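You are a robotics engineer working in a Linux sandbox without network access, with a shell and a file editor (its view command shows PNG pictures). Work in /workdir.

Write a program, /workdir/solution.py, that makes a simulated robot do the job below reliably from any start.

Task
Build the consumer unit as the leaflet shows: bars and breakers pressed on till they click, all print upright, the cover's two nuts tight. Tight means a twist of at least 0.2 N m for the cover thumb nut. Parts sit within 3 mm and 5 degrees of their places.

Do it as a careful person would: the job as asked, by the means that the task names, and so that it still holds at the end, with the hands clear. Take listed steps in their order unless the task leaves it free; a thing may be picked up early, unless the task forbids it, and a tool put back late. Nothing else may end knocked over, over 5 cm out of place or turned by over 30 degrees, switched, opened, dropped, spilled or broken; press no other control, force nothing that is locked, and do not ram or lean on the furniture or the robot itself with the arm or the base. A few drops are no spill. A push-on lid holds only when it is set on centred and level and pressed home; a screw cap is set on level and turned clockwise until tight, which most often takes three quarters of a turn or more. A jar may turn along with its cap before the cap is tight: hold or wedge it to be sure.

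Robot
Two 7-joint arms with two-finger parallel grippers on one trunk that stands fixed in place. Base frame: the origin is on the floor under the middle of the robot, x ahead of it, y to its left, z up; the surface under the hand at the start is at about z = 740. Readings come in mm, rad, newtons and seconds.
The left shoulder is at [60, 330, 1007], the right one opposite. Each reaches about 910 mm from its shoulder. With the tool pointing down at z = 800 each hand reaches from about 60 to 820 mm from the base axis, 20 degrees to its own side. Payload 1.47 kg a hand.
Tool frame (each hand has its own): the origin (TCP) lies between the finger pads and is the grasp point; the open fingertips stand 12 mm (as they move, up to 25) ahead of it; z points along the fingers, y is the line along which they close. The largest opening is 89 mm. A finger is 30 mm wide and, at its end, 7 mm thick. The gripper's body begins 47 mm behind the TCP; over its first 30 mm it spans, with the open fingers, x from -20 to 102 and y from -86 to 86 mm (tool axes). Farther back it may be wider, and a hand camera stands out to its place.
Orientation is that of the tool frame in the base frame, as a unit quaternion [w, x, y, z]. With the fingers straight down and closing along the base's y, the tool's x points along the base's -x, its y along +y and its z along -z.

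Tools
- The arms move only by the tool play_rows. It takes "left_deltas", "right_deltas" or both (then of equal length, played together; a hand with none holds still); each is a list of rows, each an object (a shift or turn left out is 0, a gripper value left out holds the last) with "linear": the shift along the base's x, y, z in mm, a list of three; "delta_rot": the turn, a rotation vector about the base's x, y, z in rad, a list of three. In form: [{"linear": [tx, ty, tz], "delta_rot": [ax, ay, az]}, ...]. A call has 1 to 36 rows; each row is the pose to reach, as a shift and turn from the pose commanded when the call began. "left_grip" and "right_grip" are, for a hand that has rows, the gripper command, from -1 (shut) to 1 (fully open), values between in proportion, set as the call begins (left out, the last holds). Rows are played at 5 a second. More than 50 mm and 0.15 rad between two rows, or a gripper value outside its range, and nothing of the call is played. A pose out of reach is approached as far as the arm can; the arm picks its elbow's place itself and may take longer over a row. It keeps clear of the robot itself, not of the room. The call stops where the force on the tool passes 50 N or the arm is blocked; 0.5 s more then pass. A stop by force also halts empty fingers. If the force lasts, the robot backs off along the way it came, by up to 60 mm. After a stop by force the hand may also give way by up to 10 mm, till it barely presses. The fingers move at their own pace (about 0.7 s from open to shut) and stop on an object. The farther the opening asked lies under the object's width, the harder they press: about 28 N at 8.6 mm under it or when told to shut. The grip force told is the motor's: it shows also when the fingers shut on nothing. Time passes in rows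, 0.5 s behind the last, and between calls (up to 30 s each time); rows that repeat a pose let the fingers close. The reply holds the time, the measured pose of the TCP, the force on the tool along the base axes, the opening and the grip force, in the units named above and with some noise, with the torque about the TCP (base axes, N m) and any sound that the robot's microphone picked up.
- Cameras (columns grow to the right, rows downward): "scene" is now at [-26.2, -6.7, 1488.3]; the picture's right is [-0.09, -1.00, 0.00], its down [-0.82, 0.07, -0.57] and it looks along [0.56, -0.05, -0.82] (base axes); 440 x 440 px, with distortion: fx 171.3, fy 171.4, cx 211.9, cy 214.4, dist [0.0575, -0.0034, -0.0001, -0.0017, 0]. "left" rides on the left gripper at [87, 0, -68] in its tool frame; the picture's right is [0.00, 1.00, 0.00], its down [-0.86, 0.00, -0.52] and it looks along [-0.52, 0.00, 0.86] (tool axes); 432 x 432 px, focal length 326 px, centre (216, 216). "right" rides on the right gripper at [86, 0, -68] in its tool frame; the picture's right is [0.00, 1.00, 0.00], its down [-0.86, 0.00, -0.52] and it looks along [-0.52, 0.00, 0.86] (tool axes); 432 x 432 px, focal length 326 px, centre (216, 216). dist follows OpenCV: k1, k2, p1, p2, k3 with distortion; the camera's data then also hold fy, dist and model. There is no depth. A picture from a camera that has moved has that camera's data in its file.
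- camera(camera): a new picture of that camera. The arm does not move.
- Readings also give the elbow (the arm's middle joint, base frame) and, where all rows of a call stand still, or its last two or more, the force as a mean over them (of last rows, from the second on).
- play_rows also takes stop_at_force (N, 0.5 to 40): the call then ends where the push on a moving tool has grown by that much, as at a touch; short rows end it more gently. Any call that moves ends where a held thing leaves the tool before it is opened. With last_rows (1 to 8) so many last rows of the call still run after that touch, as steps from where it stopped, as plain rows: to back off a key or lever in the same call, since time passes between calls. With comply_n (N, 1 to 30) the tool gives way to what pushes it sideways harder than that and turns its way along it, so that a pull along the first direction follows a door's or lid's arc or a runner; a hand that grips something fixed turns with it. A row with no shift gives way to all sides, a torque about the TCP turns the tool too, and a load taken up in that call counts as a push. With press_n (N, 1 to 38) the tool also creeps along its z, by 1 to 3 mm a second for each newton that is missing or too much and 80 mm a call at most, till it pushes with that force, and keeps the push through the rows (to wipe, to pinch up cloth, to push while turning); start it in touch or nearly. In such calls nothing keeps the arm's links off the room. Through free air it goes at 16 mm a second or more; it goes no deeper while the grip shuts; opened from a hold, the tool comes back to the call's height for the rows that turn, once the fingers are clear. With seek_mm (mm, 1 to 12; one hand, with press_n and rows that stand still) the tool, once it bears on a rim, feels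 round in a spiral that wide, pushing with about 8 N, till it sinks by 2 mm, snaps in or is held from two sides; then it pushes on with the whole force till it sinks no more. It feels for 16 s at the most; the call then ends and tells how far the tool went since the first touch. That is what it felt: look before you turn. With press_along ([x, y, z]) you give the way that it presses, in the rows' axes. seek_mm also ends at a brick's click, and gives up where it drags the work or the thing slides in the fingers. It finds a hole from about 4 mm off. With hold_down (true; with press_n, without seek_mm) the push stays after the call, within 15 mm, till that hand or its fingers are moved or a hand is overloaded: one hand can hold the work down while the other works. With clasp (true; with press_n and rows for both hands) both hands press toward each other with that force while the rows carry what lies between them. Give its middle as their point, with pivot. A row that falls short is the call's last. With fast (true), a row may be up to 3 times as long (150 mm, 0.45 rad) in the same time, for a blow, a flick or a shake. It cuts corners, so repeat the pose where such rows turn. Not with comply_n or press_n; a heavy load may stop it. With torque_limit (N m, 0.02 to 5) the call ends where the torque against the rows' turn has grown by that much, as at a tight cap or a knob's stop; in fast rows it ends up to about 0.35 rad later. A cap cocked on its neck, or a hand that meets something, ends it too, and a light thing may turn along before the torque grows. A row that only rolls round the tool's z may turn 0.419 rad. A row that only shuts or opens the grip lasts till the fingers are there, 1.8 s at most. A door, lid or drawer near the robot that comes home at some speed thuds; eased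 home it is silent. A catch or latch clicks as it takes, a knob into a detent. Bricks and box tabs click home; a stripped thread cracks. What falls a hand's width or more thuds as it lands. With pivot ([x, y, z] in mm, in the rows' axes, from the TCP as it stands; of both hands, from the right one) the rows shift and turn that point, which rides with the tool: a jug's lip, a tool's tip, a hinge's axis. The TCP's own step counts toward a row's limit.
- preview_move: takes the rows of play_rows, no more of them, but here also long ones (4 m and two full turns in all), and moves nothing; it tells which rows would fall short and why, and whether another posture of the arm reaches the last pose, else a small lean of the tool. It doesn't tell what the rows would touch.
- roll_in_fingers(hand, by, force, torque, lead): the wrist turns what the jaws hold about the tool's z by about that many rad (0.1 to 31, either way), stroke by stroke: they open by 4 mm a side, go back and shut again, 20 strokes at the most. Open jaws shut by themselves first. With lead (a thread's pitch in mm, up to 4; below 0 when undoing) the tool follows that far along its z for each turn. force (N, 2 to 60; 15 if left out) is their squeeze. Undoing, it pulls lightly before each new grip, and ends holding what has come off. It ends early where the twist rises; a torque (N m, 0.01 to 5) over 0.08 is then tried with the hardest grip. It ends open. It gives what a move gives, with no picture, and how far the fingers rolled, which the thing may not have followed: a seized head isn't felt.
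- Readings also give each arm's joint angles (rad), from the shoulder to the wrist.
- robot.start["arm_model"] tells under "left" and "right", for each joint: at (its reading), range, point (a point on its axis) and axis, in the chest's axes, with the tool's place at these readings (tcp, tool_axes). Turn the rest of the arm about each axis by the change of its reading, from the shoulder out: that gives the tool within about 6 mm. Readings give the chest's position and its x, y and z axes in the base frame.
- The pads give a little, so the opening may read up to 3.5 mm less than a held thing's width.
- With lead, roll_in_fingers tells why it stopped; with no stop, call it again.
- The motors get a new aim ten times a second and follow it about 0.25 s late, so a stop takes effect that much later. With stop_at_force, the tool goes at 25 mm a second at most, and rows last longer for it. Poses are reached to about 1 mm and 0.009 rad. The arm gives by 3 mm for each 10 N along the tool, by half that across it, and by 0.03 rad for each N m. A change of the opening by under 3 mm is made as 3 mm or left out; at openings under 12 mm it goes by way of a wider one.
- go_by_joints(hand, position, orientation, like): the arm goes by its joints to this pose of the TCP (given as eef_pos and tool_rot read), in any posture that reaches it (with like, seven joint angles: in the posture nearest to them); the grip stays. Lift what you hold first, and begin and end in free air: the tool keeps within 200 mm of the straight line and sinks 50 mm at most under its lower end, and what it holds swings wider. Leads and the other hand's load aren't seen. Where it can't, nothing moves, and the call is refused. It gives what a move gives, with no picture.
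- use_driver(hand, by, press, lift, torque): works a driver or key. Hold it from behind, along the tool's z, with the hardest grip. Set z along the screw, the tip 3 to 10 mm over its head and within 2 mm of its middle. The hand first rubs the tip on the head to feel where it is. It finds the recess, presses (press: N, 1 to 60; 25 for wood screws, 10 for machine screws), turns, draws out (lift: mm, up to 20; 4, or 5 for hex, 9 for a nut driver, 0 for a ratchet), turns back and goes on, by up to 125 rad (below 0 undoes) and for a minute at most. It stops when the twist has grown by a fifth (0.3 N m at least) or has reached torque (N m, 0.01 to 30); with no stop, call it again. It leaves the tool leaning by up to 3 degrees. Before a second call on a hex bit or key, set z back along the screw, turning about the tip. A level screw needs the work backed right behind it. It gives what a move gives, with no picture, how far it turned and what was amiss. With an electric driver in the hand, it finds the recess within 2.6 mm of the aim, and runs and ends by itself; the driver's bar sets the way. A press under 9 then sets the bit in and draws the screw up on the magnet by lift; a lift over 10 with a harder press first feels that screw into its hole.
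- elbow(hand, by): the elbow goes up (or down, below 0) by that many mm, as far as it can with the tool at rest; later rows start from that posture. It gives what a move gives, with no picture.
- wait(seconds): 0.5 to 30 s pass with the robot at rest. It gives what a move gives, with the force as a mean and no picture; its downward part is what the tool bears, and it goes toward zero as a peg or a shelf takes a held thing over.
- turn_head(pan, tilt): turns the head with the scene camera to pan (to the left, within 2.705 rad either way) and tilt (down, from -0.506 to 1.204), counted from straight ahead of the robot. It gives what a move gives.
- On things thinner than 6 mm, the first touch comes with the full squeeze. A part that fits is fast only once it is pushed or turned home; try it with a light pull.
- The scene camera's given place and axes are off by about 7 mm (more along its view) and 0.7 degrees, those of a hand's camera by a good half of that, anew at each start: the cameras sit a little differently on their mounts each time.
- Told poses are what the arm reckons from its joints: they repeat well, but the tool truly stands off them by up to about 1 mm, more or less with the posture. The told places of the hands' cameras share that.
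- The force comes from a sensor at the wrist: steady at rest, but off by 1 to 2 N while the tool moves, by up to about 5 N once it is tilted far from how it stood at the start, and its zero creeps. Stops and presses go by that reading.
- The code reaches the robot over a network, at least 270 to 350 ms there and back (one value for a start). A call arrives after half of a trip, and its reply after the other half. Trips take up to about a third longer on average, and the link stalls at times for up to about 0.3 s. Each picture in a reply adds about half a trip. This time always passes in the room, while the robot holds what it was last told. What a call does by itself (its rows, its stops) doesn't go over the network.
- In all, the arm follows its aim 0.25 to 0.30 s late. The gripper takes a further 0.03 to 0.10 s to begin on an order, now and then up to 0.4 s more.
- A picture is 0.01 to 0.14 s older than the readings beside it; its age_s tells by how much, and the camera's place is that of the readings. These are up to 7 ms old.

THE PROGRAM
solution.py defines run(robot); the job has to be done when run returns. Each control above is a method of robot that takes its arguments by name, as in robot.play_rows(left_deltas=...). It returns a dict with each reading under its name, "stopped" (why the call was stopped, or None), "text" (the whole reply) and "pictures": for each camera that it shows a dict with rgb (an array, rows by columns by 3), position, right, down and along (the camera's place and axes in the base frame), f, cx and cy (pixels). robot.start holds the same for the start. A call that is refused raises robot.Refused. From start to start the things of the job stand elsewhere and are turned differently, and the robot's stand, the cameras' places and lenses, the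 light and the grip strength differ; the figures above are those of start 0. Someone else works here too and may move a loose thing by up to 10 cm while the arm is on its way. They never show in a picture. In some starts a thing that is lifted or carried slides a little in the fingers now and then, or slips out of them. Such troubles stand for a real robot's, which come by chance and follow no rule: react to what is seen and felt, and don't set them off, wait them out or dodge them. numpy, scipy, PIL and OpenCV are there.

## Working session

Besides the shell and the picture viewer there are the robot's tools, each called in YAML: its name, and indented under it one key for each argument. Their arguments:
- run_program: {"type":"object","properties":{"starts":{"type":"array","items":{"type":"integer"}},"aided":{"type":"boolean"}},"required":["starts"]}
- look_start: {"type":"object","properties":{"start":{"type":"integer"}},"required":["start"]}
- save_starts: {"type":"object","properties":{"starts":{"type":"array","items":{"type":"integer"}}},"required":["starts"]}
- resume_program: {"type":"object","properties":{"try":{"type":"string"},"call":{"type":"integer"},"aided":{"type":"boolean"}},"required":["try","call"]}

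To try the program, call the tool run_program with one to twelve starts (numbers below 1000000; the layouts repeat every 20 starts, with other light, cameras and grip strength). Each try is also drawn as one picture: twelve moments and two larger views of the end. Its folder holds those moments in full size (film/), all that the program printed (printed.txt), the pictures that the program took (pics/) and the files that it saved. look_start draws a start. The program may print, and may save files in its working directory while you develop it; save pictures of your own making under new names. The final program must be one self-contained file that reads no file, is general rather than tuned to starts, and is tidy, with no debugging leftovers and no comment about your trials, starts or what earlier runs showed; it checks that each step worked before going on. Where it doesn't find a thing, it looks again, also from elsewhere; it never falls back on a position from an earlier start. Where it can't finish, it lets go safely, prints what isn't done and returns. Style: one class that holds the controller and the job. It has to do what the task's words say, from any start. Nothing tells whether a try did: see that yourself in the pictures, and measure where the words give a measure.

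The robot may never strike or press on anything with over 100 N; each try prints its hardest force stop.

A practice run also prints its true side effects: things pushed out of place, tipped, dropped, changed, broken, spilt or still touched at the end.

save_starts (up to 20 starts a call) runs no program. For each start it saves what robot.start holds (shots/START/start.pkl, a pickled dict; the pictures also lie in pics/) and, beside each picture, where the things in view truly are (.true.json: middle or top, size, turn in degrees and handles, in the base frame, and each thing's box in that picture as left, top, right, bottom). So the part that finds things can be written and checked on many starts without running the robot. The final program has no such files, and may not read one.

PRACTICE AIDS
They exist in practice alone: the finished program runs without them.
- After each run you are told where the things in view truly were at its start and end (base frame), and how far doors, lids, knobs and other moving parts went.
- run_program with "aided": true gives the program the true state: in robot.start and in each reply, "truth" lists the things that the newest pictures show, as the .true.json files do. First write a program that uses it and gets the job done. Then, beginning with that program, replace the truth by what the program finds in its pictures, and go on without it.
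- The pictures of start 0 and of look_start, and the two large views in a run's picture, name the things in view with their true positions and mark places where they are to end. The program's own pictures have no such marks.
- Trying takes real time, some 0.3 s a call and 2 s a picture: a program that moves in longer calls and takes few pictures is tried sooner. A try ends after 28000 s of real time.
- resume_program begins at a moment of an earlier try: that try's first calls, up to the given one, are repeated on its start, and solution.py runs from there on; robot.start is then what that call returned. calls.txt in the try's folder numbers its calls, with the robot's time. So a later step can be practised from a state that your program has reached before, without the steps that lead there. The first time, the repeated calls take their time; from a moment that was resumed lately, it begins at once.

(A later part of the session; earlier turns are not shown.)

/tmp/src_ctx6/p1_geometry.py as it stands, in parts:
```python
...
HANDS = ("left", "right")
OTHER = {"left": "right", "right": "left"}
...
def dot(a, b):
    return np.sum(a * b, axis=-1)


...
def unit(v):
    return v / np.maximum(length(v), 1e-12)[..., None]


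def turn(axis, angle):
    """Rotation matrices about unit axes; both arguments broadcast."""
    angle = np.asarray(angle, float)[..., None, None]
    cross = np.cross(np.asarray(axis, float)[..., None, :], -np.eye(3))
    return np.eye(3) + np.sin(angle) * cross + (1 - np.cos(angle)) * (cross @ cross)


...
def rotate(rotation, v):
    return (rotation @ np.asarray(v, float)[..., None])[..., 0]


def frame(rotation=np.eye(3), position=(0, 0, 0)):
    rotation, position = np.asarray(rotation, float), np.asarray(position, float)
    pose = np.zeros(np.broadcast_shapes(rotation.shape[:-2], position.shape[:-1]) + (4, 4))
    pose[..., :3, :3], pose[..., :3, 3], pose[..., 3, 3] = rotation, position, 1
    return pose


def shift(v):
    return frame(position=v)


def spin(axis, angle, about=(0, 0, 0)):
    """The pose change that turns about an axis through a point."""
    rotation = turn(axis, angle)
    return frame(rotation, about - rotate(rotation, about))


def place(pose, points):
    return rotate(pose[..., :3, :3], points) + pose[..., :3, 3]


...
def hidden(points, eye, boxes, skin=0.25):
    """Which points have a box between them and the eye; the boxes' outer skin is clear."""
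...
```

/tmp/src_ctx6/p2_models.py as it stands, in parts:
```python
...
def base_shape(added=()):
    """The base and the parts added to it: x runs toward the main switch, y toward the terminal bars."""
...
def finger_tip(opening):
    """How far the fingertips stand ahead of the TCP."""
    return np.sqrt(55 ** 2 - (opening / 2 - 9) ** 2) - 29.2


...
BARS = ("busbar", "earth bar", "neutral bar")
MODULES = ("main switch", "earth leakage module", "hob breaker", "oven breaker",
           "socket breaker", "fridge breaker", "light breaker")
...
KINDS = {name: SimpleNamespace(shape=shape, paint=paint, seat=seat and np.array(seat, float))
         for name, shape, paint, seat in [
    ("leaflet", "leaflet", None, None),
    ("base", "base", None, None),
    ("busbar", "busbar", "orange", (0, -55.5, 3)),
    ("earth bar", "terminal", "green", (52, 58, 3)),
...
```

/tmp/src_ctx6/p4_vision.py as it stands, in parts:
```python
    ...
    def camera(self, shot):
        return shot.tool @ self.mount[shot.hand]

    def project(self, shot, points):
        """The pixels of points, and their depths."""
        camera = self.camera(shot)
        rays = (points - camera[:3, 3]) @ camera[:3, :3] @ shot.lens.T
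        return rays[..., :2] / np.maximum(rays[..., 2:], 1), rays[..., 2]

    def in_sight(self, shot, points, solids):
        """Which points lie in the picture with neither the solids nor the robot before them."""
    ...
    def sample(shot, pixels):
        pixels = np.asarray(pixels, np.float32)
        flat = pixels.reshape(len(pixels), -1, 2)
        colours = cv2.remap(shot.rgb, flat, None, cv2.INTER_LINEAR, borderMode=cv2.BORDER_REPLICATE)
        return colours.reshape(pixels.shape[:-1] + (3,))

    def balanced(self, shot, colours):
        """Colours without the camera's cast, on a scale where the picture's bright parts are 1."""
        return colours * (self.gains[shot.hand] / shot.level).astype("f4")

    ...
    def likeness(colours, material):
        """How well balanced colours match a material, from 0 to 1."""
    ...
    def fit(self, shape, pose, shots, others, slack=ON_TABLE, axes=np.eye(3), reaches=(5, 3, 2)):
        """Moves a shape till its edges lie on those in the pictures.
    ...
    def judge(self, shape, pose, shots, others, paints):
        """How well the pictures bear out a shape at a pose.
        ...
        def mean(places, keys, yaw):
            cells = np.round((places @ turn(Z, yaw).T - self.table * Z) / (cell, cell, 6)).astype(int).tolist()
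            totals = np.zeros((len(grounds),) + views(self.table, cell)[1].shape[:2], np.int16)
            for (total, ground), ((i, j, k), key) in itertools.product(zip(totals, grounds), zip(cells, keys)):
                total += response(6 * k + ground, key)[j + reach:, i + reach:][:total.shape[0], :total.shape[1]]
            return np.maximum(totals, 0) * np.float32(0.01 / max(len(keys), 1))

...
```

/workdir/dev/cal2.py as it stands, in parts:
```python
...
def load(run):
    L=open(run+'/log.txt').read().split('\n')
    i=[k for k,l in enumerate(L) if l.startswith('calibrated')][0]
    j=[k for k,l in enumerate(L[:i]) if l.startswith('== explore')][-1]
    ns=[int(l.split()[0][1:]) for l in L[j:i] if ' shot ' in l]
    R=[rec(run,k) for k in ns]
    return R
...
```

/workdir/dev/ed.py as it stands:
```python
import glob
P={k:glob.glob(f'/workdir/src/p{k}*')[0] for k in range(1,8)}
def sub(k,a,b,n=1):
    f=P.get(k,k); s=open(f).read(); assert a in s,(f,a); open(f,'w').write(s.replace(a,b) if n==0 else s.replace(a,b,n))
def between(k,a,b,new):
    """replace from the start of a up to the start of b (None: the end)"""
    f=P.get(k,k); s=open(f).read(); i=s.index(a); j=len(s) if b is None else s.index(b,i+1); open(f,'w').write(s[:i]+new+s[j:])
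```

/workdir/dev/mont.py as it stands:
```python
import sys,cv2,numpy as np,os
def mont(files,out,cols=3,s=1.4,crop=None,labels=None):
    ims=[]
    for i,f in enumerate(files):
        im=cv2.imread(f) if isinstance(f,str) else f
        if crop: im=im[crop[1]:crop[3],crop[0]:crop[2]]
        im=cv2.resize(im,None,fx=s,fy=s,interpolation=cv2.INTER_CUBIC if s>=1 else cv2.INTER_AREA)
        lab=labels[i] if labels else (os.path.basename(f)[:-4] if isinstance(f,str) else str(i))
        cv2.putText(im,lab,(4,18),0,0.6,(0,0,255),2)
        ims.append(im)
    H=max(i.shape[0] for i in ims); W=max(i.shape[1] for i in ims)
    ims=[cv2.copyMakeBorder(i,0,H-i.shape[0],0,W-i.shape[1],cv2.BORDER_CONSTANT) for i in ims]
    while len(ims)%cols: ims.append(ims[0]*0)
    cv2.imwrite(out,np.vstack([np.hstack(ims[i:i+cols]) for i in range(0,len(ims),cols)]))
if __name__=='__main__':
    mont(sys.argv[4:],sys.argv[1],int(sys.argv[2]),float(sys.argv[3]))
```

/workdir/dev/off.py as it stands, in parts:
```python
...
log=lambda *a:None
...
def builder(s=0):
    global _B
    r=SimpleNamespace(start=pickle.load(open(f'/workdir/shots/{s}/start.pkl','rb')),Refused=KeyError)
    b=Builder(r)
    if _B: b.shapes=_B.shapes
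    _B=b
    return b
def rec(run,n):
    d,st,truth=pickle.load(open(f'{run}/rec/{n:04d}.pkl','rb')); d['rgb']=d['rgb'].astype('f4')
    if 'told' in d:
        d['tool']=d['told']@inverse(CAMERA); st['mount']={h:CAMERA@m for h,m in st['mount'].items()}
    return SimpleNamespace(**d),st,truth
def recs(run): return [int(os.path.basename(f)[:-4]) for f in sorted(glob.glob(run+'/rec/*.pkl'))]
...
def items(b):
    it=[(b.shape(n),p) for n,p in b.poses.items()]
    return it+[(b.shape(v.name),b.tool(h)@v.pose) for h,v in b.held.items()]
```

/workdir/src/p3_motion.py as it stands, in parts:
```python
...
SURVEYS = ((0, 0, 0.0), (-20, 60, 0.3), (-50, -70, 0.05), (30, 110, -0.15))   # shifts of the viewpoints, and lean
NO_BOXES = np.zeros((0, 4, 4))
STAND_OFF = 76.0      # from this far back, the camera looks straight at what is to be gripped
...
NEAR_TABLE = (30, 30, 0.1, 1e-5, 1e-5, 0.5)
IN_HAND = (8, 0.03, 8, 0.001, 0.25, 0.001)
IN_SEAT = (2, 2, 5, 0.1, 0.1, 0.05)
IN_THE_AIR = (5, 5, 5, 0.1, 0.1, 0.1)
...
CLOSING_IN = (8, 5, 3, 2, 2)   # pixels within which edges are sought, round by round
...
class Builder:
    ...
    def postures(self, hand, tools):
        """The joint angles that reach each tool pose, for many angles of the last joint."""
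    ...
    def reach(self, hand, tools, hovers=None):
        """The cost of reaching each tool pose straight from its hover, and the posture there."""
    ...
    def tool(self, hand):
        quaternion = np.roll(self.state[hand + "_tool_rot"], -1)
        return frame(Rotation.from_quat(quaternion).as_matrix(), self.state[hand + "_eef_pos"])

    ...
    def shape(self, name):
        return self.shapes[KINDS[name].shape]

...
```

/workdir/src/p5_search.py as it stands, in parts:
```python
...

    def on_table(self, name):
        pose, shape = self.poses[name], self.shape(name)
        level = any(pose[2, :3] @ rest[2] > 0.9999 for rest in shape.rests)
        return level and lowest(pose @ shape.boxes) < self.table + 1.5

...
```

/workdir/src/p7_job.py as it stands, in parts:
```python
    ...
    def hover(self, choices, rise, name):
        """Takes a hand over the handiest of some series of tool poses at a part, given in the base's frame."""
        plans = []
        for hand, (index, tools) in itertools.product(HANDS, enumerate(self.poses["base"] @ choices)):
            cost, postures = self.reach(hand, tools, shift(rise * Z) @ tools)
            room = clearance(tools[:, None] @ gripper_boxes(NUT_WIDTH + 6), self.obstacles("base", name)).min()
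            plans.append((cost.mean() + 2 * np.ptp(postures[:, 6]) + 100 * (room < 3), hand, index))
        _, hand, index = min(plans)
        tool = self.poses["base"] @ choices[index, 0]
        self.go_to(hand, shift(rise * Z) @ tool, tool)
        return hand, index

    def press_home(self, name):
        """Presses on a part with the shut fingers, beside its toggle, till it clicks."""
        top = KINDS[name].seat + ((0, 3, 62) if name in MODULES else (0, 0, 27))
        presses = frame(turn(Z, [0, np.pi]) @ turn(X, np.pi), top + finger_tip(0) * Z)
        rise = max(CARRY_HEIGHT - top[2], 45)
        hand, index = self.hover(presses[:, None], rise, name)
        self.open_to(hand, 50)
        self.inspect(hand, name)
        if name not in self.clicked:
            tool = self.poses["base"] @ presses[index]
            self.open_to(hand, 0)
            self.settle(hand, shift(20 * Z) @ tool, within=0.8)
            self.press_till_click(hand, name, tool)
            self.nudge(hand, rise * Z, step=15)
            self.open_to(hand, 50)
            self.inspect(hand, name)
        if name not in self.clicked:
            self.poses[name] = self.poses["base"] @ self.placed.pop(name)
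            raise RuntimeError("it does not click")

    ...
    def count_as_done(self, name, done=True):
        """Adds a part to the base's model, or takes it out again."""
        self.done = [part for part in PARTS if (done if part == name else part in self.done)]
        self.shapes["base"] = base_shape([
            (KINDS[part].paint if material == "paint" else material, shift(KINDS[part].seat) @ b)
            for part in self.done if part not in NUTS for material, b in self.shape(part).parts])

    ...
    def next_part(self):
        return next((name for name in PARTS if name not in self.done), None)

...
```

View /workdir/runs/025_start87/film.png

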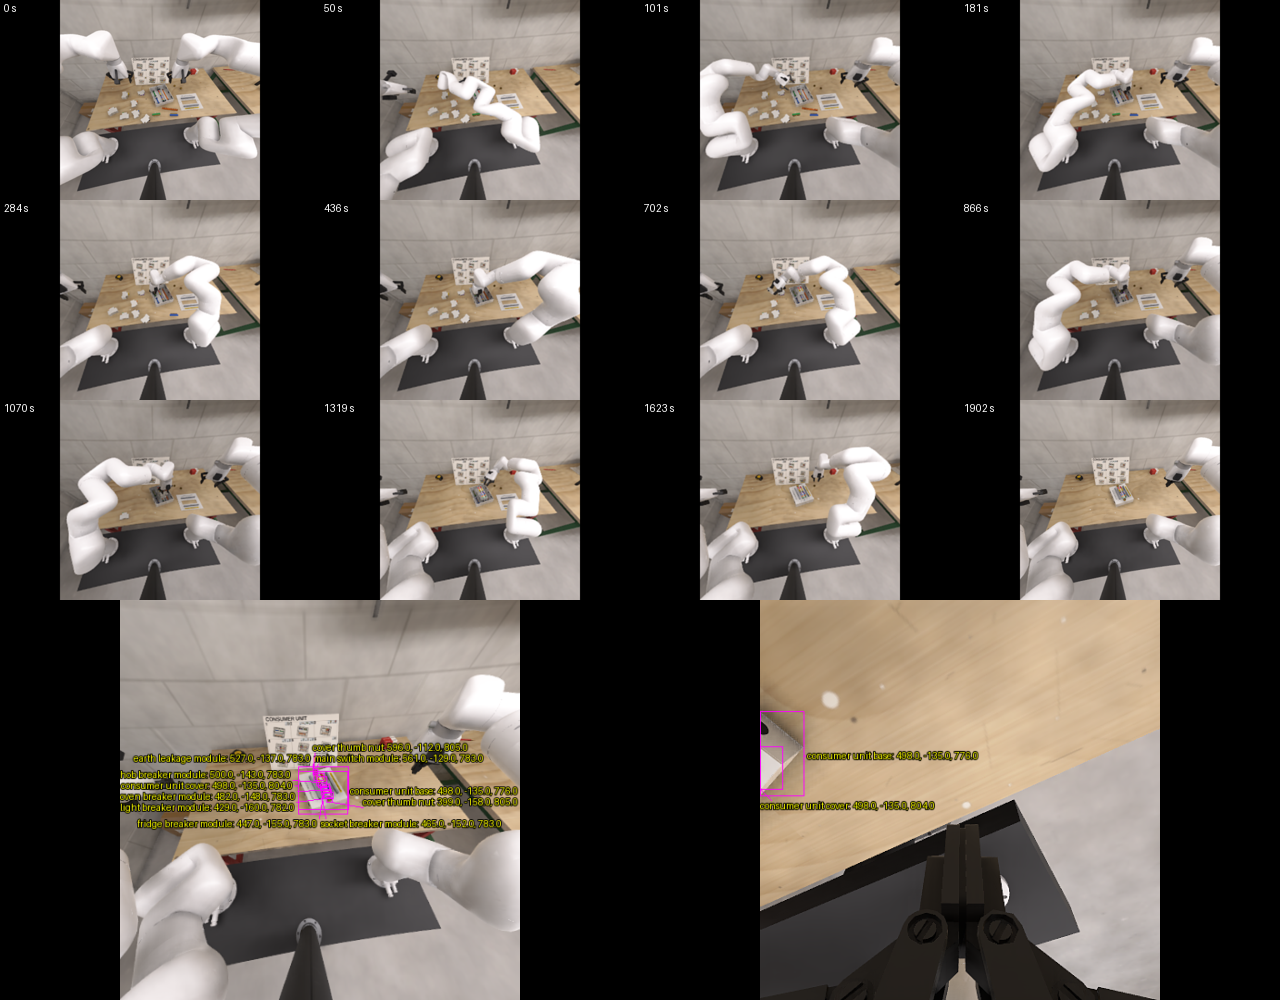

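```bash
cd /workdir; cat dev/sh.py | head -40; grep -n -E "hob|== look_over|shot" runs/025_start87/log.txt | awk '/== pick.*hob/{f=1} f{print} /DONE hob/{exit}' | cut -c1-170; grep -n "detect" runs/025_start87/log.txt | cut -c1-700
```

```text
"""sh.py run n1 n2 ... : shots with the state's model (as it was after the step) drawn over them"""
from off import *
b=builder(); run=sys.argv[1]; run=run if '/' in run else rundir(int(run)); ims=[]; ns=recs(run)
raw=os.environ.get('RAW'); S=float(os.environ.get('S',1.5))
for n in map(int,sys.argv[2:]):
    shot,st,truth=rec(run,n); b.__dict__.update(st); done=list(b.done); b.done=[]; b.shapes['base']=base_shape()
    for d in done: b.add(d)
    ims.append(overlay(b,shot,[] if raw else items(b),S))
mont(ims,'/tmp/m.png',int(os.environ.get('C',3)),1,labels=sys.argv[2:])
421:== pick @371 hob breaker []
425:  #375 shot right
429:  #380 shot right
432:  #383 shot right
433:    track hob breaker edges 0.910
434:== pass_on @383 right ['hob breaker']
438:  #387 shot right
439:    track hob breaker edges 0.841
441:  #390 shot left
442:    measure hob breaker 20 score 0.577 share 1.000 moved [-0.66 -0.28 -0.84  0.2  -0.5   0.07]
446:  #395 shot left
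450:  #399 shot left
451:    track hob breaker edges 0.834
452:== pass_on @399 left ['hob breaker']
456:  #403 shot left
457:    track hob breaker edges 0.739 SLID [-0.43  0.    0.    0.    0.53  0.  ]
461:  #407 shot left
462:    track hob breaker edges 0.752
470:== fasten @413 hob breaker []
473:  #417 shot left
475:    measure hob breaker 4 score 0.571 share 0.659 moved [-0.28 -1.05  1.75 -0.43 -0.28  0.12]
488:  #430 shot left
490:    measure hob breaker 4 score 0.570 share 0.551 moved [-1.52 -0.56 -1.81 -0.64  1.42  0.03]
491:DONE hob breaker t 777.000
21:detect cpu 1.491 [4, 7, 10, 13, 17, 20, 23, 26] missing [] {'base': [503.0, -138.0, 740.0], 'leaflet': [787.0, -54.0, 740.0]}
51:detect cpu 6.027 [4, 7, 10, 13, 17, 20, 23, 26] missing [] {'leaflet': [787.0, -61.0, 740.0], 'busbar': [315.0, -201.0, 740.0], 'earth bar': [287.0, -57.0, 747.0], 'neutral bar': [242.0, -228.0, 747.0], 'main switch': [330.0, 344.0, 758.0], 'earth leakage module': [540.0, 291.0, 758.0], 'hob breaker': [264.0, 67.0, 749.0], 'oven breaker': [590.0, 92.0, 749.0], 'socket breaker': [294.0, 168.0, 749.0], 'fridge breaker': [418.0, 192.0, 749.0], 'light breaker': [266.0, 244.0, 749.0], 'cover': [389.0, -434.0, 740.0], 'first nut': [579.0, -399.0, 740.0], 'second nut': [626.0, -331.0, 740.0]}
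```

```bash
cd /workdir; sed -i 's/b.add(d)/b.count_as_done(d)/' dev/sh.py; cat dev/off.py; cd dev; S=1.0 C=3 python sh.py ../runs/025_start87 375 380 390 403 417 430
```

```text
"""offline access to the program's code and to recorded runs"""
import os; os.environ['OMP_NUM_THREADS']=os.environ['OPENBLAS_NUM_THREADS']='1'
import sys,pickle,glob,time
sys.path.insert(0,'/workdir/dev')
from mont import mont
exec(compile(''.join(open(f).read() for f in sorted(glob.glob('/workdir/src/p*.py'))),'/workdir/solution.py','exec'))
np.set_printoptions(precision=2,suppress=True,linewidth=200)
def pose6(p): return np.r_[p[:3, 3], np.degrees(turn_vector(p[:3, :3]))]
log=lambda *a:None
_B=None
def builder(s=0):
    global _B
    r=SimpleNamespace(start=pickle.load(open(f'/workdir/shots/{s}/start.pkl','rb')),Refused=KeyError)
    b=Builder(r)
    if _B: b.shapes=_B.shapes
    _B=b
    return b
def rec(run,n):
    d,st,truth=pickle.load(open(f'{run}/rec/{n:04d}.pkl','rb')); d['rgb']=d['rgb'].astype('f4')
    if 'told' in d:
        d['tool']=d['told']@inverse(CAMERA); st['mount']={h:CAMERA@m for h,m in st['mount'].items()}
    return SimpleNamespace(**d),st,truth
def recs(run): return [int(os.path.basename(f)[:-4]) for f in sorted(glob.glob(run+'/rec/*.pkl'))]
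def rundir(s): return sorted(glob.glob(f'/workdir/runs/*_start{s}'))[-1]
def overlay(b,shot,items,s=2):
    im=cv2.resize(shot.rgb.astype(np.uint8)[:,:,::-1].copy(),None,fx=s,fy=s,interpolation=cv2.INTER_CUBIC)
    if not items: return im
    sol=np.concatenate([p@sh.boxes for sh,p in items])
    for sh,p in items:
        P=place(p,sh.edges); P=P[b.in_sight(shot,P,sol)]
        for u in b.project(shot,P)[0]: cv2.circle(im,tuple(int(v) for v in ((u+.5)*s-.5)*16),12,(255,0,255),-1,cv2.LINE_AA,4)
    return im
def items(b):
    it=[(b.shape(n),p) for n,p in b.poses.items()]
    return it+[(b.shape(v.name),b.tool(h)@v.pose) for h,v in b.held.items()]
```

View /tmp/m.png

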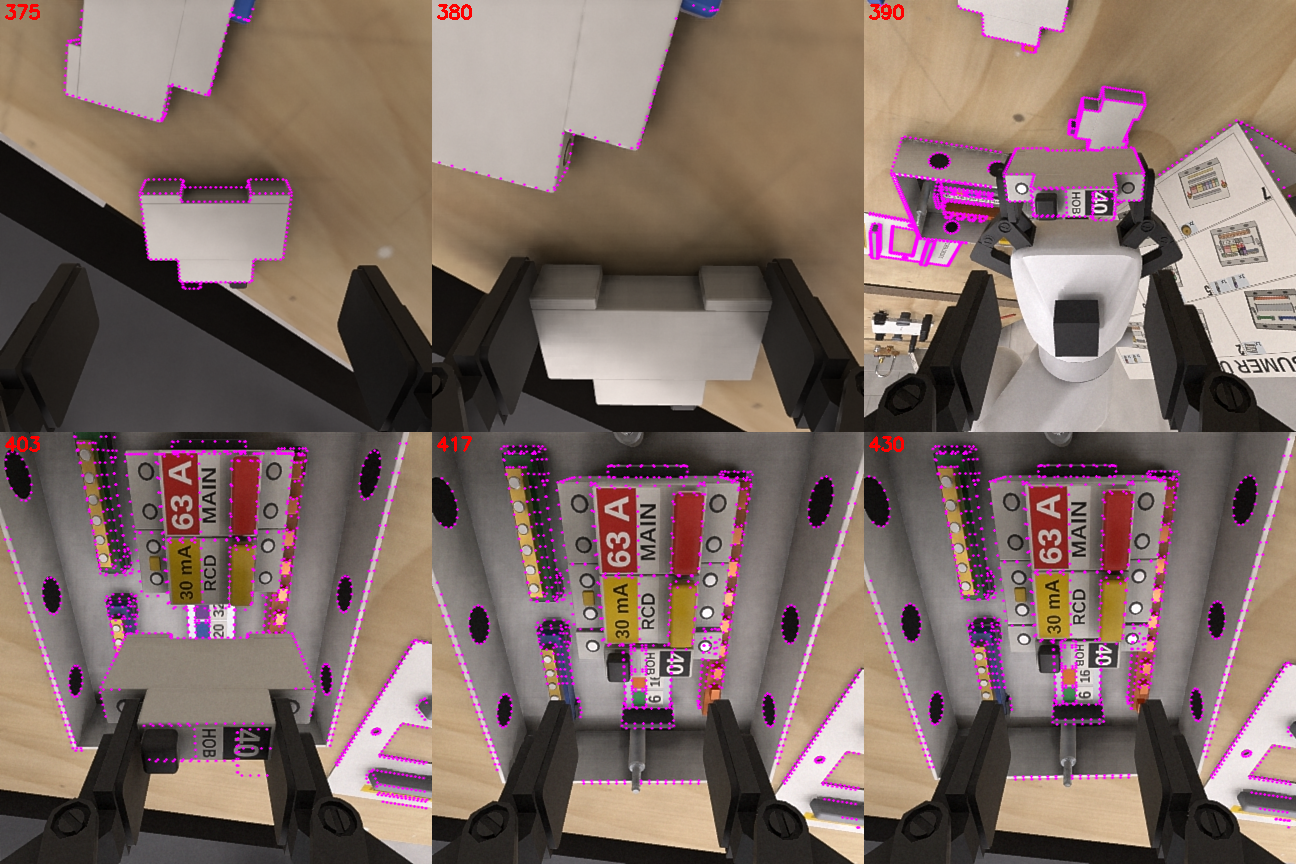

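```bash
cd /workdir
cat > dev/flip.py <<'E'
"""flip.py prefix: scores of modules as believed and turned about, in all recorded close shots"""
from off import *
import re, collections
b=builder(); out=[]
for run in sorted(glob.glob(f'/workdir/runs/{sys.argv[1]}*')):
    lines=open(run+'/log.txt').read().splitlines(); ctx={}; cur=None
    for i,l in enumerate(lines):
        if l.startswith('=='): cur=l.split()[1]
        if l.startswith(' -- '): cur=l.split()[1]
        m=re.match(r'  #(\d+) shot',l)
        if m: ctx[int(m[1])]=(cur,lines[i+1].split()[0])
    for n in recs(run):
        if n<60: continue
        shot,st,truth=rec(run,n); b.__dict__.update(st); done=list(b.done); b.done=[]; b.shapes['base']=base_shape()
        if done: b.done=done; b.count_as_done(done[0])
        name=b.next_part()
        if name not in MODULES or 'base' not in b.poses: continue
        kind=ctx[n][0]
        if shot.hand in b.held and ctx[n][1]=='track':
            h=b.held[shot.hand]; pose=shot.tool@h.pose; kind='held%.0f'%h.grasp.widths[0]; slack=IN_HAND; axes=shot.tool[:3,:3]
        elif kind=='hand_over' and ctx[n][1]=='measure':
            g=OTHER[shot.hand]; pose=b.tool(g)@b.held[g].pose; slack=IN_THE_AIR; axes=np.eye(3)
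        elif name in b.placed: pose=b.poses['base']@b.placed[name]@shift(2*Z); kind='placed'; slack=IN_SEAT; axes=np.eye(3)
        elif name in b.poses and kind=='pick': pose=b.poses[name]; slack=NEAR_TABLE; axes=np.eye(3)
        else: continue
        sh=b.shape(name); others=b.others(name); paint=KINDS[name].paint
        pose=b.fit(sh,pose,[shot],others,slack,axes,CLOSING_IN)
        r=[]
        for p in (pose,pose@spin(Z,np.pi)):
            s,e,m=b.judge(sh,p,[shot],others,[paint]); r+=[e,m[paint]]
        out.append((run,n,name,kind,pose,others,shot.hand,r))
pickle.dump(out,open('/tmp/flip_%s.pkl'%sys.argv[1],'wb'))
T=collections.defaultdict(list)
for run,n,name,kind,pose,others,hand,r in out: T[kind,name[:3]=='hob'].append((r[0]*np.sqrt(r[1])-r[2]*np.sqrt(r[3]),run[-2:],n))
for k,v in sorted(T.items()):
    v.sort(); print(k,len(v),'median %.2f'%v[len(v)//2][0],[('%.2f'%a,s,n) for a,s,n in v[:6]])
E
cd dev; time python flip.py 025
```

```text
Still running in the background as job /tmp/bash_jobs.1000/b00e2523f475 (pid 7625).
```

```bash
ps aux --sort=-%cpu | head -5; free -m; cat /tmp/bash_jobs.1000/b00e2523f475/stdout; ls /workdir/runs/025_start87/rec | wc -l
```

```text
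USER       PID %CPU %MEM    VSZ   RSS TTY      STAT START   TIME COMMAND
root      4137  0.5  0.0      0     0 ?        I    17:46   1:56 [kdamond.0]
root         1  0.5  0.3  66956 14384 ?        S<Ll 14:48   2:52 /process_api --firecracker-init --addr 0.0.0.0:2024 --max-ws-buffer-size 32768 --block-local-connections --log-vsock-port 5002 --control-vsock-port 5001 --listen-vsock-port 2024 --tcp-readiness-only --auth-required
               total        used        free      shared  buff/cache   available
Mem:            3984         440        2775          13        1028        3544
Swap:              0           0           0
151
```

```bash
cd /workdir; grep -n -E "==|--|TROUBLE|plan|calibrated|detect" runs/025_start93/log.txt | cut -c1-200 | head -30; awk '/-- seat/{f=1} f' runs/025_start93/log.txt | head -16 | cut -c1-220; grep -h -E "== pick|plan|TROUBLE|DONE" runs/021_start73/log.txt runs/024_start73/log.txt | head -20 | cut -c1-150
```

```text
1:== explore @0 []
2: -- survey
21:detect cpu 1.739 [4, 7, 10, 13, 17, 20, 23, 26] missing [] {'base': [698.0, -109.0, 740.0], 'leaflet': [981.0, -209.0, 740.0]}
44:calibrated cpu 0.569 table 739.651 base [ 694.43 -109.66  739.65    0.     -0.     98.2 ] L [-4.41  0.62  6.83  0.14 -0.02  0.08] [0.97 1.01 1.02] R [ 3.27  3.68 -2.26 -0.04 -0.19 -0.28] [0.95 1.02
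45:detect cpu 6.007 [4, 7, 10, 13, 17, 20, 23, 26] missing [] {'leaflet': [978.0, -212.0, 740.0], 'busbar': [688.0, 182.0, 746.0], 'earth bar': [485.0, 237.0, 747.0], 'neutral bar': [498.0, -157.0, 74
46:== pick @56 busbar []
47:    plan left w 27.000 lean 0.000 tip [-42.57   0.    13.5 ] cpu 1.327
60:== pass_on @69 left ['busbar']
61: -- hand_over left
78:== pass_on @85 right ['busbar']
79: -- seat right
100:== fasten @102 busbar []
101:TROUBLE advance a pose is out of reach
102:== fasten @102 busbar []
103:TROUBLE advance a pose is out of reach
104:== fasten @102 busbar []
105:TROUBLE advance a pose is out of reach
106:== look_over @102 []
107: -- survey
128:== fasten @128 busbar []
129:TROUBLE advance a pose is out of reach
130:== fasten @128 busbar []
131:TROUBLE advance a pose is out of reach
132:== fasten @128 busbar []
133:TROUBLE advance a pose is out of reach
134:== look_over @128 []
135: -- survey
155:== fasten @154 busbar []
156:TROUBLE advance a pose is out of reach
157:== fasten @154 busbar []
 -- seat right
  #86 t168 l go_b  -> [360.0, 470.4, 1039.0] F [0.1, 0.6, -0.2] T [-0.09, 0.01, -0.01] w 37.200 [-0.475, -0.504, 0.03, 2.307, 0.016, 1.342, 0.047] 
  #87 t171 r go_b  -> [750.3, -108.4, 864.8] F [-0.6, 0.9, 1.2] T [-0.19, -0.1, -0.02] w 12.200 [0.147, 1.216, 0.311, 0.48, -0.017, 1.433, 1.681] 
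  #89 shot right
    track busbar edges 0.884
    measure base 1 score 0.841 share 0.498 moved [ 0.38  0.28 -0.13 -0.    0.    0.1 ]
    measure leaflet 1 score 0.972 share 0.073 moved [-8.63  1.56  0.    0.    0.    0.16]
  #90 t177 r play 16x [ -0.4   0.4 -76.7] [ 0.001  0.    -0.002] stop_at_force=7 -> [750.5, -108.6, 788.6] F [0.1, 0.7, 0.8] T [-0.16, -0.01, 0.0] w 12.200  
  #92 shot right
    track busbar edges 0.843
    measure base 1 score 0.757 share 0.325 moved [ 0.26 -0.21 -0.07  0.   -0.   -0.11]
  #93 t181 r play 2x [-0.1  0.6 -0.1] [ 0.001 -0.001  0.004]  -> [750.0, -107.2, 787.6] F [-0.2, 0.3, 0.9] T [-0.09, -0.05, -0.01] w 12.200  
  #94 t183 r play 2x [ 0.1 -0.3  0.3] [ 0.001  0.    -0.003]  -> [749.6, -108.1, 788.4] F [-0.2, 0.8, 0.4] T [-0.12, -0.04, -0.01] w 12.200  
  #95 t184 r play 2x [ 0.4  0.4 -0.3] [ 0.    -0.002  0.003]  -> [749.8, -107.6, 788.5] F [0.0, 0.8, 0.7] T [-0.14, -0.02, 0.0] w 12.200  
  #96 t185 r play 2x [ 0.3  0.  -0.4] [ 0.    -0.002  0.003]  -> [750.8, -107.3, 787.8] F [-0.1, 0.8, 0.5] T [-0.14, -0.04, -0.01] w 12.200  
  #97 t187 r play 2x [-0.5 -0.2  0.2] [-0.    -0.001 -0.004]  -> [749.8, -107.3, 787.9] F [-0.3, 0.6, 0.6] T [-0.12, -0.06, -0.02] w 12.200  
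TROUBLE advance the base is not found
TROUBLE advance the base is not found
TROUBLE advance the base is not found
== pick @57 main switch []
    plan left w 80.000 lean 15.000 tip [12.23  0.   20.9 ] cpu 2.126
== pick @108 main switch []
    plan right w 80.000 lean 16.959 tip [ 0.   0.  13.7] cpu 0.531
== pick @136 main switch []
    plan right w 80.000 lean 1.364 tip [ 0.   0.  13.7] cpu 0.568
== pick @167 main switch []
    plan right w 80.000 lean 0.451 tip [ 0.   0.  13.7] cpu 0.596
TROUBLE advance it slipped out of the fingers
== pick @189 main switch []
    plan right w 80.000 lean 0.634 tip [ 0.   0.  31.7] cpu 0.561
== pick @221 main switch []
    plan right w 80.000 lean 15.932 tip [ 0.   0.  31.7] cpu 0.579
== pick @253 main switch []
    plan right w 80.000 lean 1.179 tip [ 0.   0.  31.7] cpu 0.510
DONE main switch t 528.600
== pick @297 earth leakage module []
```

look_start:
  start: 93

```text
time_s: 0.0
left_eef_pos: [412.0, 211.1, 1089.5]
left_tool_rot: [0.0, 0.0, 1.0, 0.0]
left_force: [0.0, 0.0, 0.0]
left_wrist_torque: [0.0, 0.0, 0.0]
left_width: 88.9
left_grip_force: 0.1
left_joint angles: [0.648, -0.374, -0.258, 2.047, -0.094, 1.457, -2.723]
left_elbow: [20.9, 377.0, 1298.0]
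right_eef_pos: [456.3, -199.6, 993.4]
right_tool_rot: [0.0, -0.001, 1.0, -0.001]
right_force: [0.0, 0.0, 0.0]
right_wrist_torque: [0.0, 0.0, 0.0]
right_width: 88.9
right_grip_force: 0.1
right_joint angles: [1.634, -0.522, -1.117, 2.143, -0.487, 1.283, -2.419]
right_elbow: [115.1, -452.9, 1272.1]
chest position: [0.0, 0.1, 1006.9]
chest axes: [[1.0, 0.0004, 0.0], [-0.0004, 1.0, 0.0], [0.0, 0.0, 1.0]]
head pan, tilt: [-0.007, 0.764]
pictures: runs/026_start93/pics/000_scene.png, runs/026_start93/pics/000_right.png, runs/026_start93/pics/000_left.png
```

```bash
cd /workdir/dev; cat > /tmp/r93.py <<'E'
import sys; sys.path.insert(0,'/workdir/dev')
from off import *
b=builder(); run='/workdir/runs/025_start93'
shot,st,truth=rec(run,recs(run)[-1]); b.__dict__.update(st)
B=b.poses['base']
def tab(label,top,rise,op=0):
    print(label,place(B,top))
    for ax,lean in ((X,0),(X,.1),(X,-.1),(X,.25),(X,-.25),(Y,.25),(Y,-.25)):
        T=B@shift(top)@spin(ax,lean)@frame(turn(Z,[0,np.pi,np.pi/2,-np.pi/2])@turn(X,np.pi),finger_tip(op)*Z)
        print('  ',ax,lean,[b.reach(h,T,shift(rise*Z)@T)[0] for h in HANDS],[b.reach('right',T)[0]])
tab('busbar',np.array([0,-55.5,30]),62)
tab('light',np.array([-72,-5,70]),45)
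tab('main',np.array([63,-5,70]),45)
tab('nut1',np.array([111,0,63.5]),50,26)
E
python /tmp/r93.py; cat /tmp/bash_jobs.1000/b00e2523f475/stdout
```

```text
busbar [ 749.01 -101.9   769.62]
   [1. 0. 0.] 0 [array([inf, inf, inf, inf]), array([inf, inf, inf, inf])] [array([inf, inf, inf, inf])]
   [1. 0. 0.] 0.1 [array([inf, inf, inf, inf]), array([inf, inf, inf, inf])] [array([inf, inf, inf, inf])]
   [1. 0. 0.] -0.1 [array([inf, inf, inf, inf]), array([0.26, 0.45, 1.21, 0.28])] [array([0.23, 0.41, 0.96, 0.25])]
   [1. 0. 0.] 0.25 [array([inf, inf, inf, inf]), array([inf, inf, inf, inf])] [array([inf, inf, inf, inf])]
   [1. 0. 0.] -0.25 [array([inf, inf, inf, inf]), array([0.21, 0.38, 0.71, 0.22])] [array([0.18, 0.36, 0.57, 0.2 ])]
   [0. 1. 0.] 0.25 [array([inf, inf, inf, inf]), array([inf, inf, inf, inf])] [array([inf, inf, inf, inf])]
   [0. 1. 0.] -0.25 [array([inf, inf, inf, inf]), array([1.2 , 1.4 , 3.55, 1.23])] [array([0.77, 0.92, 2.53, 0.77])]
light [ 709.24 -180.34  809.62]
   [1. 0. 0.] 0 [array([inf, inf, inf, inf]), array([0.19, 0.36, 1.39, 0.2 ])] [array([0.18, 0.34, 1.11, 0.18])]
   [1. 0. 0.] 0.1 [array([inf, inf, inf, inf]), array([0.25, 0.42, 1.81, 0.26])] [array([0.22, 0.38, 1.39, 0.22])]
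   [1. 0. 0.] -0.1 [array([inf, inf, inf, inf]), array([0.17, 0.33, 1.15, 0.18])] [array([0.15, 0.31, 0.91, 0.16])]
   [1. 0. 0.] 0.25 [array([inf, inf, inf, inf]), array([inf, inf, inf, inf])] [array([inf, inf, inf, inf])]
   [1. 0. 0.] -0.25 [array([inf, inf, inf, inf]), array([0.15, 0.31, 0.85, 0.16])] [array([0.13, 0.29, 0.67, 0.14])]
   [0. 1. 0.] 0.25 [array([inf, inf, inf, inf]), array([0.23, 0.41, 0.93, 0.25])] [array([0.2 , 0.39, 0.73, 0.22])]
   [0. 1. 0.] -0.25 [array([inf, inf, inf, inf]), array([0.22, 0.34, 1.77, 0.22])] [array([0.19, 0.32, 1.41, 0.18])]
main [690.07 -46.71 809.62]
   [1. 0. 0.] 0 [array([inf, inf, inf, inf]), array([0.23, 0.44, 0.79, 0.26])] [array([0.21, 0.41, 0.65, 0.24])]
   [1. 0. 0.] 0.1 [array([inf, inf, inf, inf]), array([inf, inf, inf, inf])] [array([1.37, 1.62, 2.18, 1.42])]
   [1. 0. 0.] -0.1 [array([1.45, 1.29, 1.44, 1.31]), array([0.21, 0.39, 0.61, 0.22])] [array([0.19, 0.38, 0.52, 0.21])]
   [1. 0. 0.] 0.25 [array([inf, inf, inf, inf]), array([inf, inf, inf, inf])] [array([inf, inf, inf, inf])]
   [1. 0. 0.] -0.25 [array([0.47, 0.27, 0.38, 0.29]), array([0.17, 0.37, 0.43, 0.19])] [array([0.15, 0.36, 0.36, 0.18])]
   [0. 1. 0.] 0.25 [array([0.45, 0.28, 0.42, 0.29]), array([1.2 , 1.51, 1.77, 1.25])] [array([0.72, 0.95, 1.06, 0.77])]
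   [0. 1. 0.] -0.25 [array([inf, inf, inf, inf]), array([0.24, 0.39, 1.19, 0.24])] [array([0.21, 0.36, 0.98, 0.22])]
nut1 [678.31   0.1  803.12]
   [1. 0. 0.] 0 [array([0.55, 0.37, 0.5 , 0.38]), array([0.33, 0.54, 0.75, 0.36])] [array([0.25, 0.46, 0.59, 0.28])]
   [1. 0. 0.] 0.1 [array([inf, inf, inf, inf]), array([inf, inf, inf, inf])] [array([inf, inf, inf, inf])]
   [1. 0. 0.] -0.1 [array([0.44, 0.25, 0.37, 0.27]), array([0.21, 0.43, 0.53, 0.25])] [array([0.19, 0.41, 0.45, 0.23])]
   [1. 0. 0.] 0.25 [array([inf, inf, inf, inf]), array([inf, inf, inf, inf])] [array([inf, inf, inf, inf])]
   [1. 0. 0.] -0.25 [array([0.44, 0.22, 0.34, 0.25]), array([0.18, 0.4 , 0.35, 0.22])] [array([0.16, 0.38, 0.3 , 0.2 ])]
   [0. 1. 0.] 0.25 [array([0.4 , 0.24, 0.42, 0.25]), array([inf, inf, inf, inf])] [array([inf, inf, inf, inf])]
   [0. 1. 0.] -0.25 [array([inf, inf, inf, inf]), array([0.24, 0.43, 0.96, 0.26])] [array([0.21, 0.38, 0.8 , 0.22])]
```

```bash
cd /workdir; python - <<'E'
import sys; sys.path.insert(0,'dev')
from ed import *
sub(7,'''        presses = frame(turn(Z, [0, np.pi]) @ turn(X, np.pi), top + finger_tip(0) * Z)
''','''        upright = frame(turn(Z, [0, np.pi]) @ turn(X, np.pi), top + finger_tip(0) * Z)
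        leans = [spin(axis, lean, top) for axis in [X] + [Y] * (name in BARS) for lean in (-0.25, -0.12, 0.12, 0.25)]
        presses = np.concatenate([upright] + [lean @ upright for lean in leans])
''')
sub(7,'''            plans.append((cost.mean() + 2 * np.ptp(postures[:, 6]) + 100 * (room < 3), hand, index))
''','''            lean = 1 + tools[0, 2, 2]
            plans.append((cost.mean() + 2 * np.ptp(postures[:, 6]) + 80 * lean + 100 * (room < 3), hand, index))
''')
E
sleep 200; cat /tmp/bash_jobs.1000/b00e2523f475/stdout /tmp/bash_jobs.1000/b00e2523f475/stderr
```

```text
('hand_over', False) 66 median 0.15 [('0.04', '96', 329), ('0.05', '99', 299), ('0.06', '99', 724), ('0.06', '83', 680), ('0.07', '83', 611), ('0.07', '89', 700)]
('hand_over', True) 11 median 0.14 [('-0.09', '87', 390), ('0.08', '96', 402), ('0.08', '89', 431), ('0.12', '94', 440), ('0.12', '82', 390), ('0.14', '83', 410)]
('held45', False) 173 median 0.11 [('0.02', '88', 481), ('0.06', '83', 494), ('0.06', '98', 413), ('0.06', '83', 631), ('0.07', '99', 619), ('0.07', '89', 511)]
('held45', True) 33 median 0.06 [('-0.06', '87', 407), ('-0.04', '87', 403), ('0.02', '87', 399), ('0.03', '82', 399), ('0.03', '88', 410), ('0.04', '89', 450)]
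('held80', False) 160 median 0.17 [('-0.00', '99', 673), ('-0.00', '99', 677), ('-0.00', '88', 262), ('-0.00', '85', 574), ('-0.00', '82', 316), ('-0.00', '97', 338)]
('held80', True) 22 median 0.22 [('-0.11', '97', 408), ('-0.02', '87', 383), ('-0.01', '98', 461), ('0.00', '98', 457), ('0.08', '89', 428), ('0.11', '89', 424)]
('pick', False) 71 median 0.37 [('-0.52', '96', 522), ('0.07', '94', 358), ('0.09', '99', 334), ('0.11', '96', 611), ('0.11', '97', 606), ('0.11', '88', 318)]
('pick', True) 11 median 0.24 [('0.05', '87', 375), ('0.14', '96', 387), ('0.19', '85', 371), ('0.20', '89', 416), ('0.23', '82', 375), ('0.24', '94', 425)]
('placed', False) 131 median 0.19 [('0.03', '88', 629), ('0.07', '88', 695), ('0.08', '85', 544), ('0.09', '82', 688), ('0.10', '85', 481), ('0.11', '94', 653)]
('placed', True) 22 median 0.19 [('-0.10', '87', 417), ('-0.03', '87', 430), ('0.10', '99', 447), ('0.12', '99', 461), ('0.16', '88', 432), ('0.16', '89', 477)]

real	11m14.407s
user	11m0.052s
sys	0m1.782s
```

```bash
cd /workdir; python - <<'E'
import sys; sys.path.insert(0,'dev')
from ed import *
sub(5,'''    def on_table(self, name):''','''    def facing(self, name, pose, shots):
        """From 1, where pictures show a module's toggle and label as at a pose, to -1 for the other way round."""
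        shape, solids, votes = self.shape(name), self.others(name), []
        painted = shape.materials == "paint"
        paints = np.array([b for material, b in shape.parts if material == "paint"])
        for shot, (sign, own) in itertools.product(shots, ((1, pose), (-1, pose @ HALF_TURN))):
            eye, points = self.camera(shot)[:3, 3], place(own, shape.faces[painted])
            sight = unit(points - eye)
            telling = ((dot(sight, rotate(own[:3, :3], shape.normals[painted])) < -0.25)
                       & ~hidden(points + 20 * sight, eye, own @ HALF_TURN @ paints, skin=-0.8)
                       & self.in_sight(shot, points, np.concatenate([own @ shape.boxes, solids])))
            if telling.any():
                colours = self.balanced(shot, self.sample(shot, self.project(shot, points[telling])[0]))
                votes += list(sign * (2 * self.likeness(colours, KINDS[name].paint) - 1))
        return sum(votes) / (len(votes) + 8)

    def on_table(self, name):''')
sub(3,'''NO_BOXES = ''','''HALF_TURN = spin(Z, np.pi)
NO_BOXES = ''')
E
cat > dev/flip2.py <<'E'
from off import *
import collections
b=builder(); T=collections.defaultdict(list)
for run,n,name,kind,pose,others,hand,r in pickle.load(open('/tmp/flip_025.pkl','rb')):
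    shot,st,truth=rec(run,n); b.__dict__.update(st); b.others=lambda name:others
    T[kind,name[:3]=='hob'].append((b.facing(name,pose,[shot]),run[-2:],n))
for k,v in sorted(T.items()):
    v.sort(); print(k,len(v),'median %.2f'%v[len(v)//2][0],' '.join('%.2f/%s@%d'%x for x in v[:8]))
E
cd dev; time python flip2.py
```

```text
('hand_over', False) 66 median 0.63 0.42/97@482 0.43/83@680 0.44/82@656 0.47/99@724 0.48/82@522 0.49/83@478 0.49/85@451 0.49/89@498
('hand_over', True) 11 median 0.50 -0.58/87@390 0.47/94@440 0.48/82@390 0.48/89@431 0.50/97@411 0.50/83@410 0.50/85@387 0.50/98@464
('held45', False) 173 median 0.67 0.25/88@481 0.30/89@651 0.30/89@648 0.36/99@690 0.36/83@631 0.40/83@627 0.42/94@780 0.43/99@619
('held45', True) 33 median 0.33 -0.41/87@403 -0.35/87@407 -0.17/87@399 0.08/96@411 0.13/82@399 0.14/96@419 0.18/82@407 0.21/89@450
('held80', False) 160 median 0.55 0.00/82@316 0.00/82@320 0.00/83@335 0.00/83@341 0.00/85@314 0.00/85@318 0.00/85@570 0.00/85@574
('held80', True) 22 median 0.43 -0.09/97@408 0.00/98@457 0.00/98@461 0.00/87@383 0.05/97@404 0.22/88@398 0.33/88@394 0.36/85@383
('pick', False) 71 median 0.43 -0.43/96@522 0.14/88@318 0.15/99@334 0.17/89@288 0.23/99@465 0.24/94@358 0.27/99@284 0.27/85@238
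('pick', True) 11 median 0.38 0.15/87@375 0.21/94@425 0.29/88@386 0.37/99@397 0.37/89@416 0.38/96@387 0.38/98@449 0.42/82@375
('placed', False) 131 median 0.64 0.27/82@688 0.33/85@544 0.38/88@629 0.40/88@695 0.59/85@481 0.60/98@585 0.60/83@727 0.60/83@508
('placed', True) 22 median 0.59 -0.63/87@430 -0.60/87@417 0.53/89@461 0.54/83@459 0.55/83@442 0.55/96@449 0.55/94@488 0.56/82@421
real	0m3.186s
user	0m1.922s
sys	0m0.704s
```

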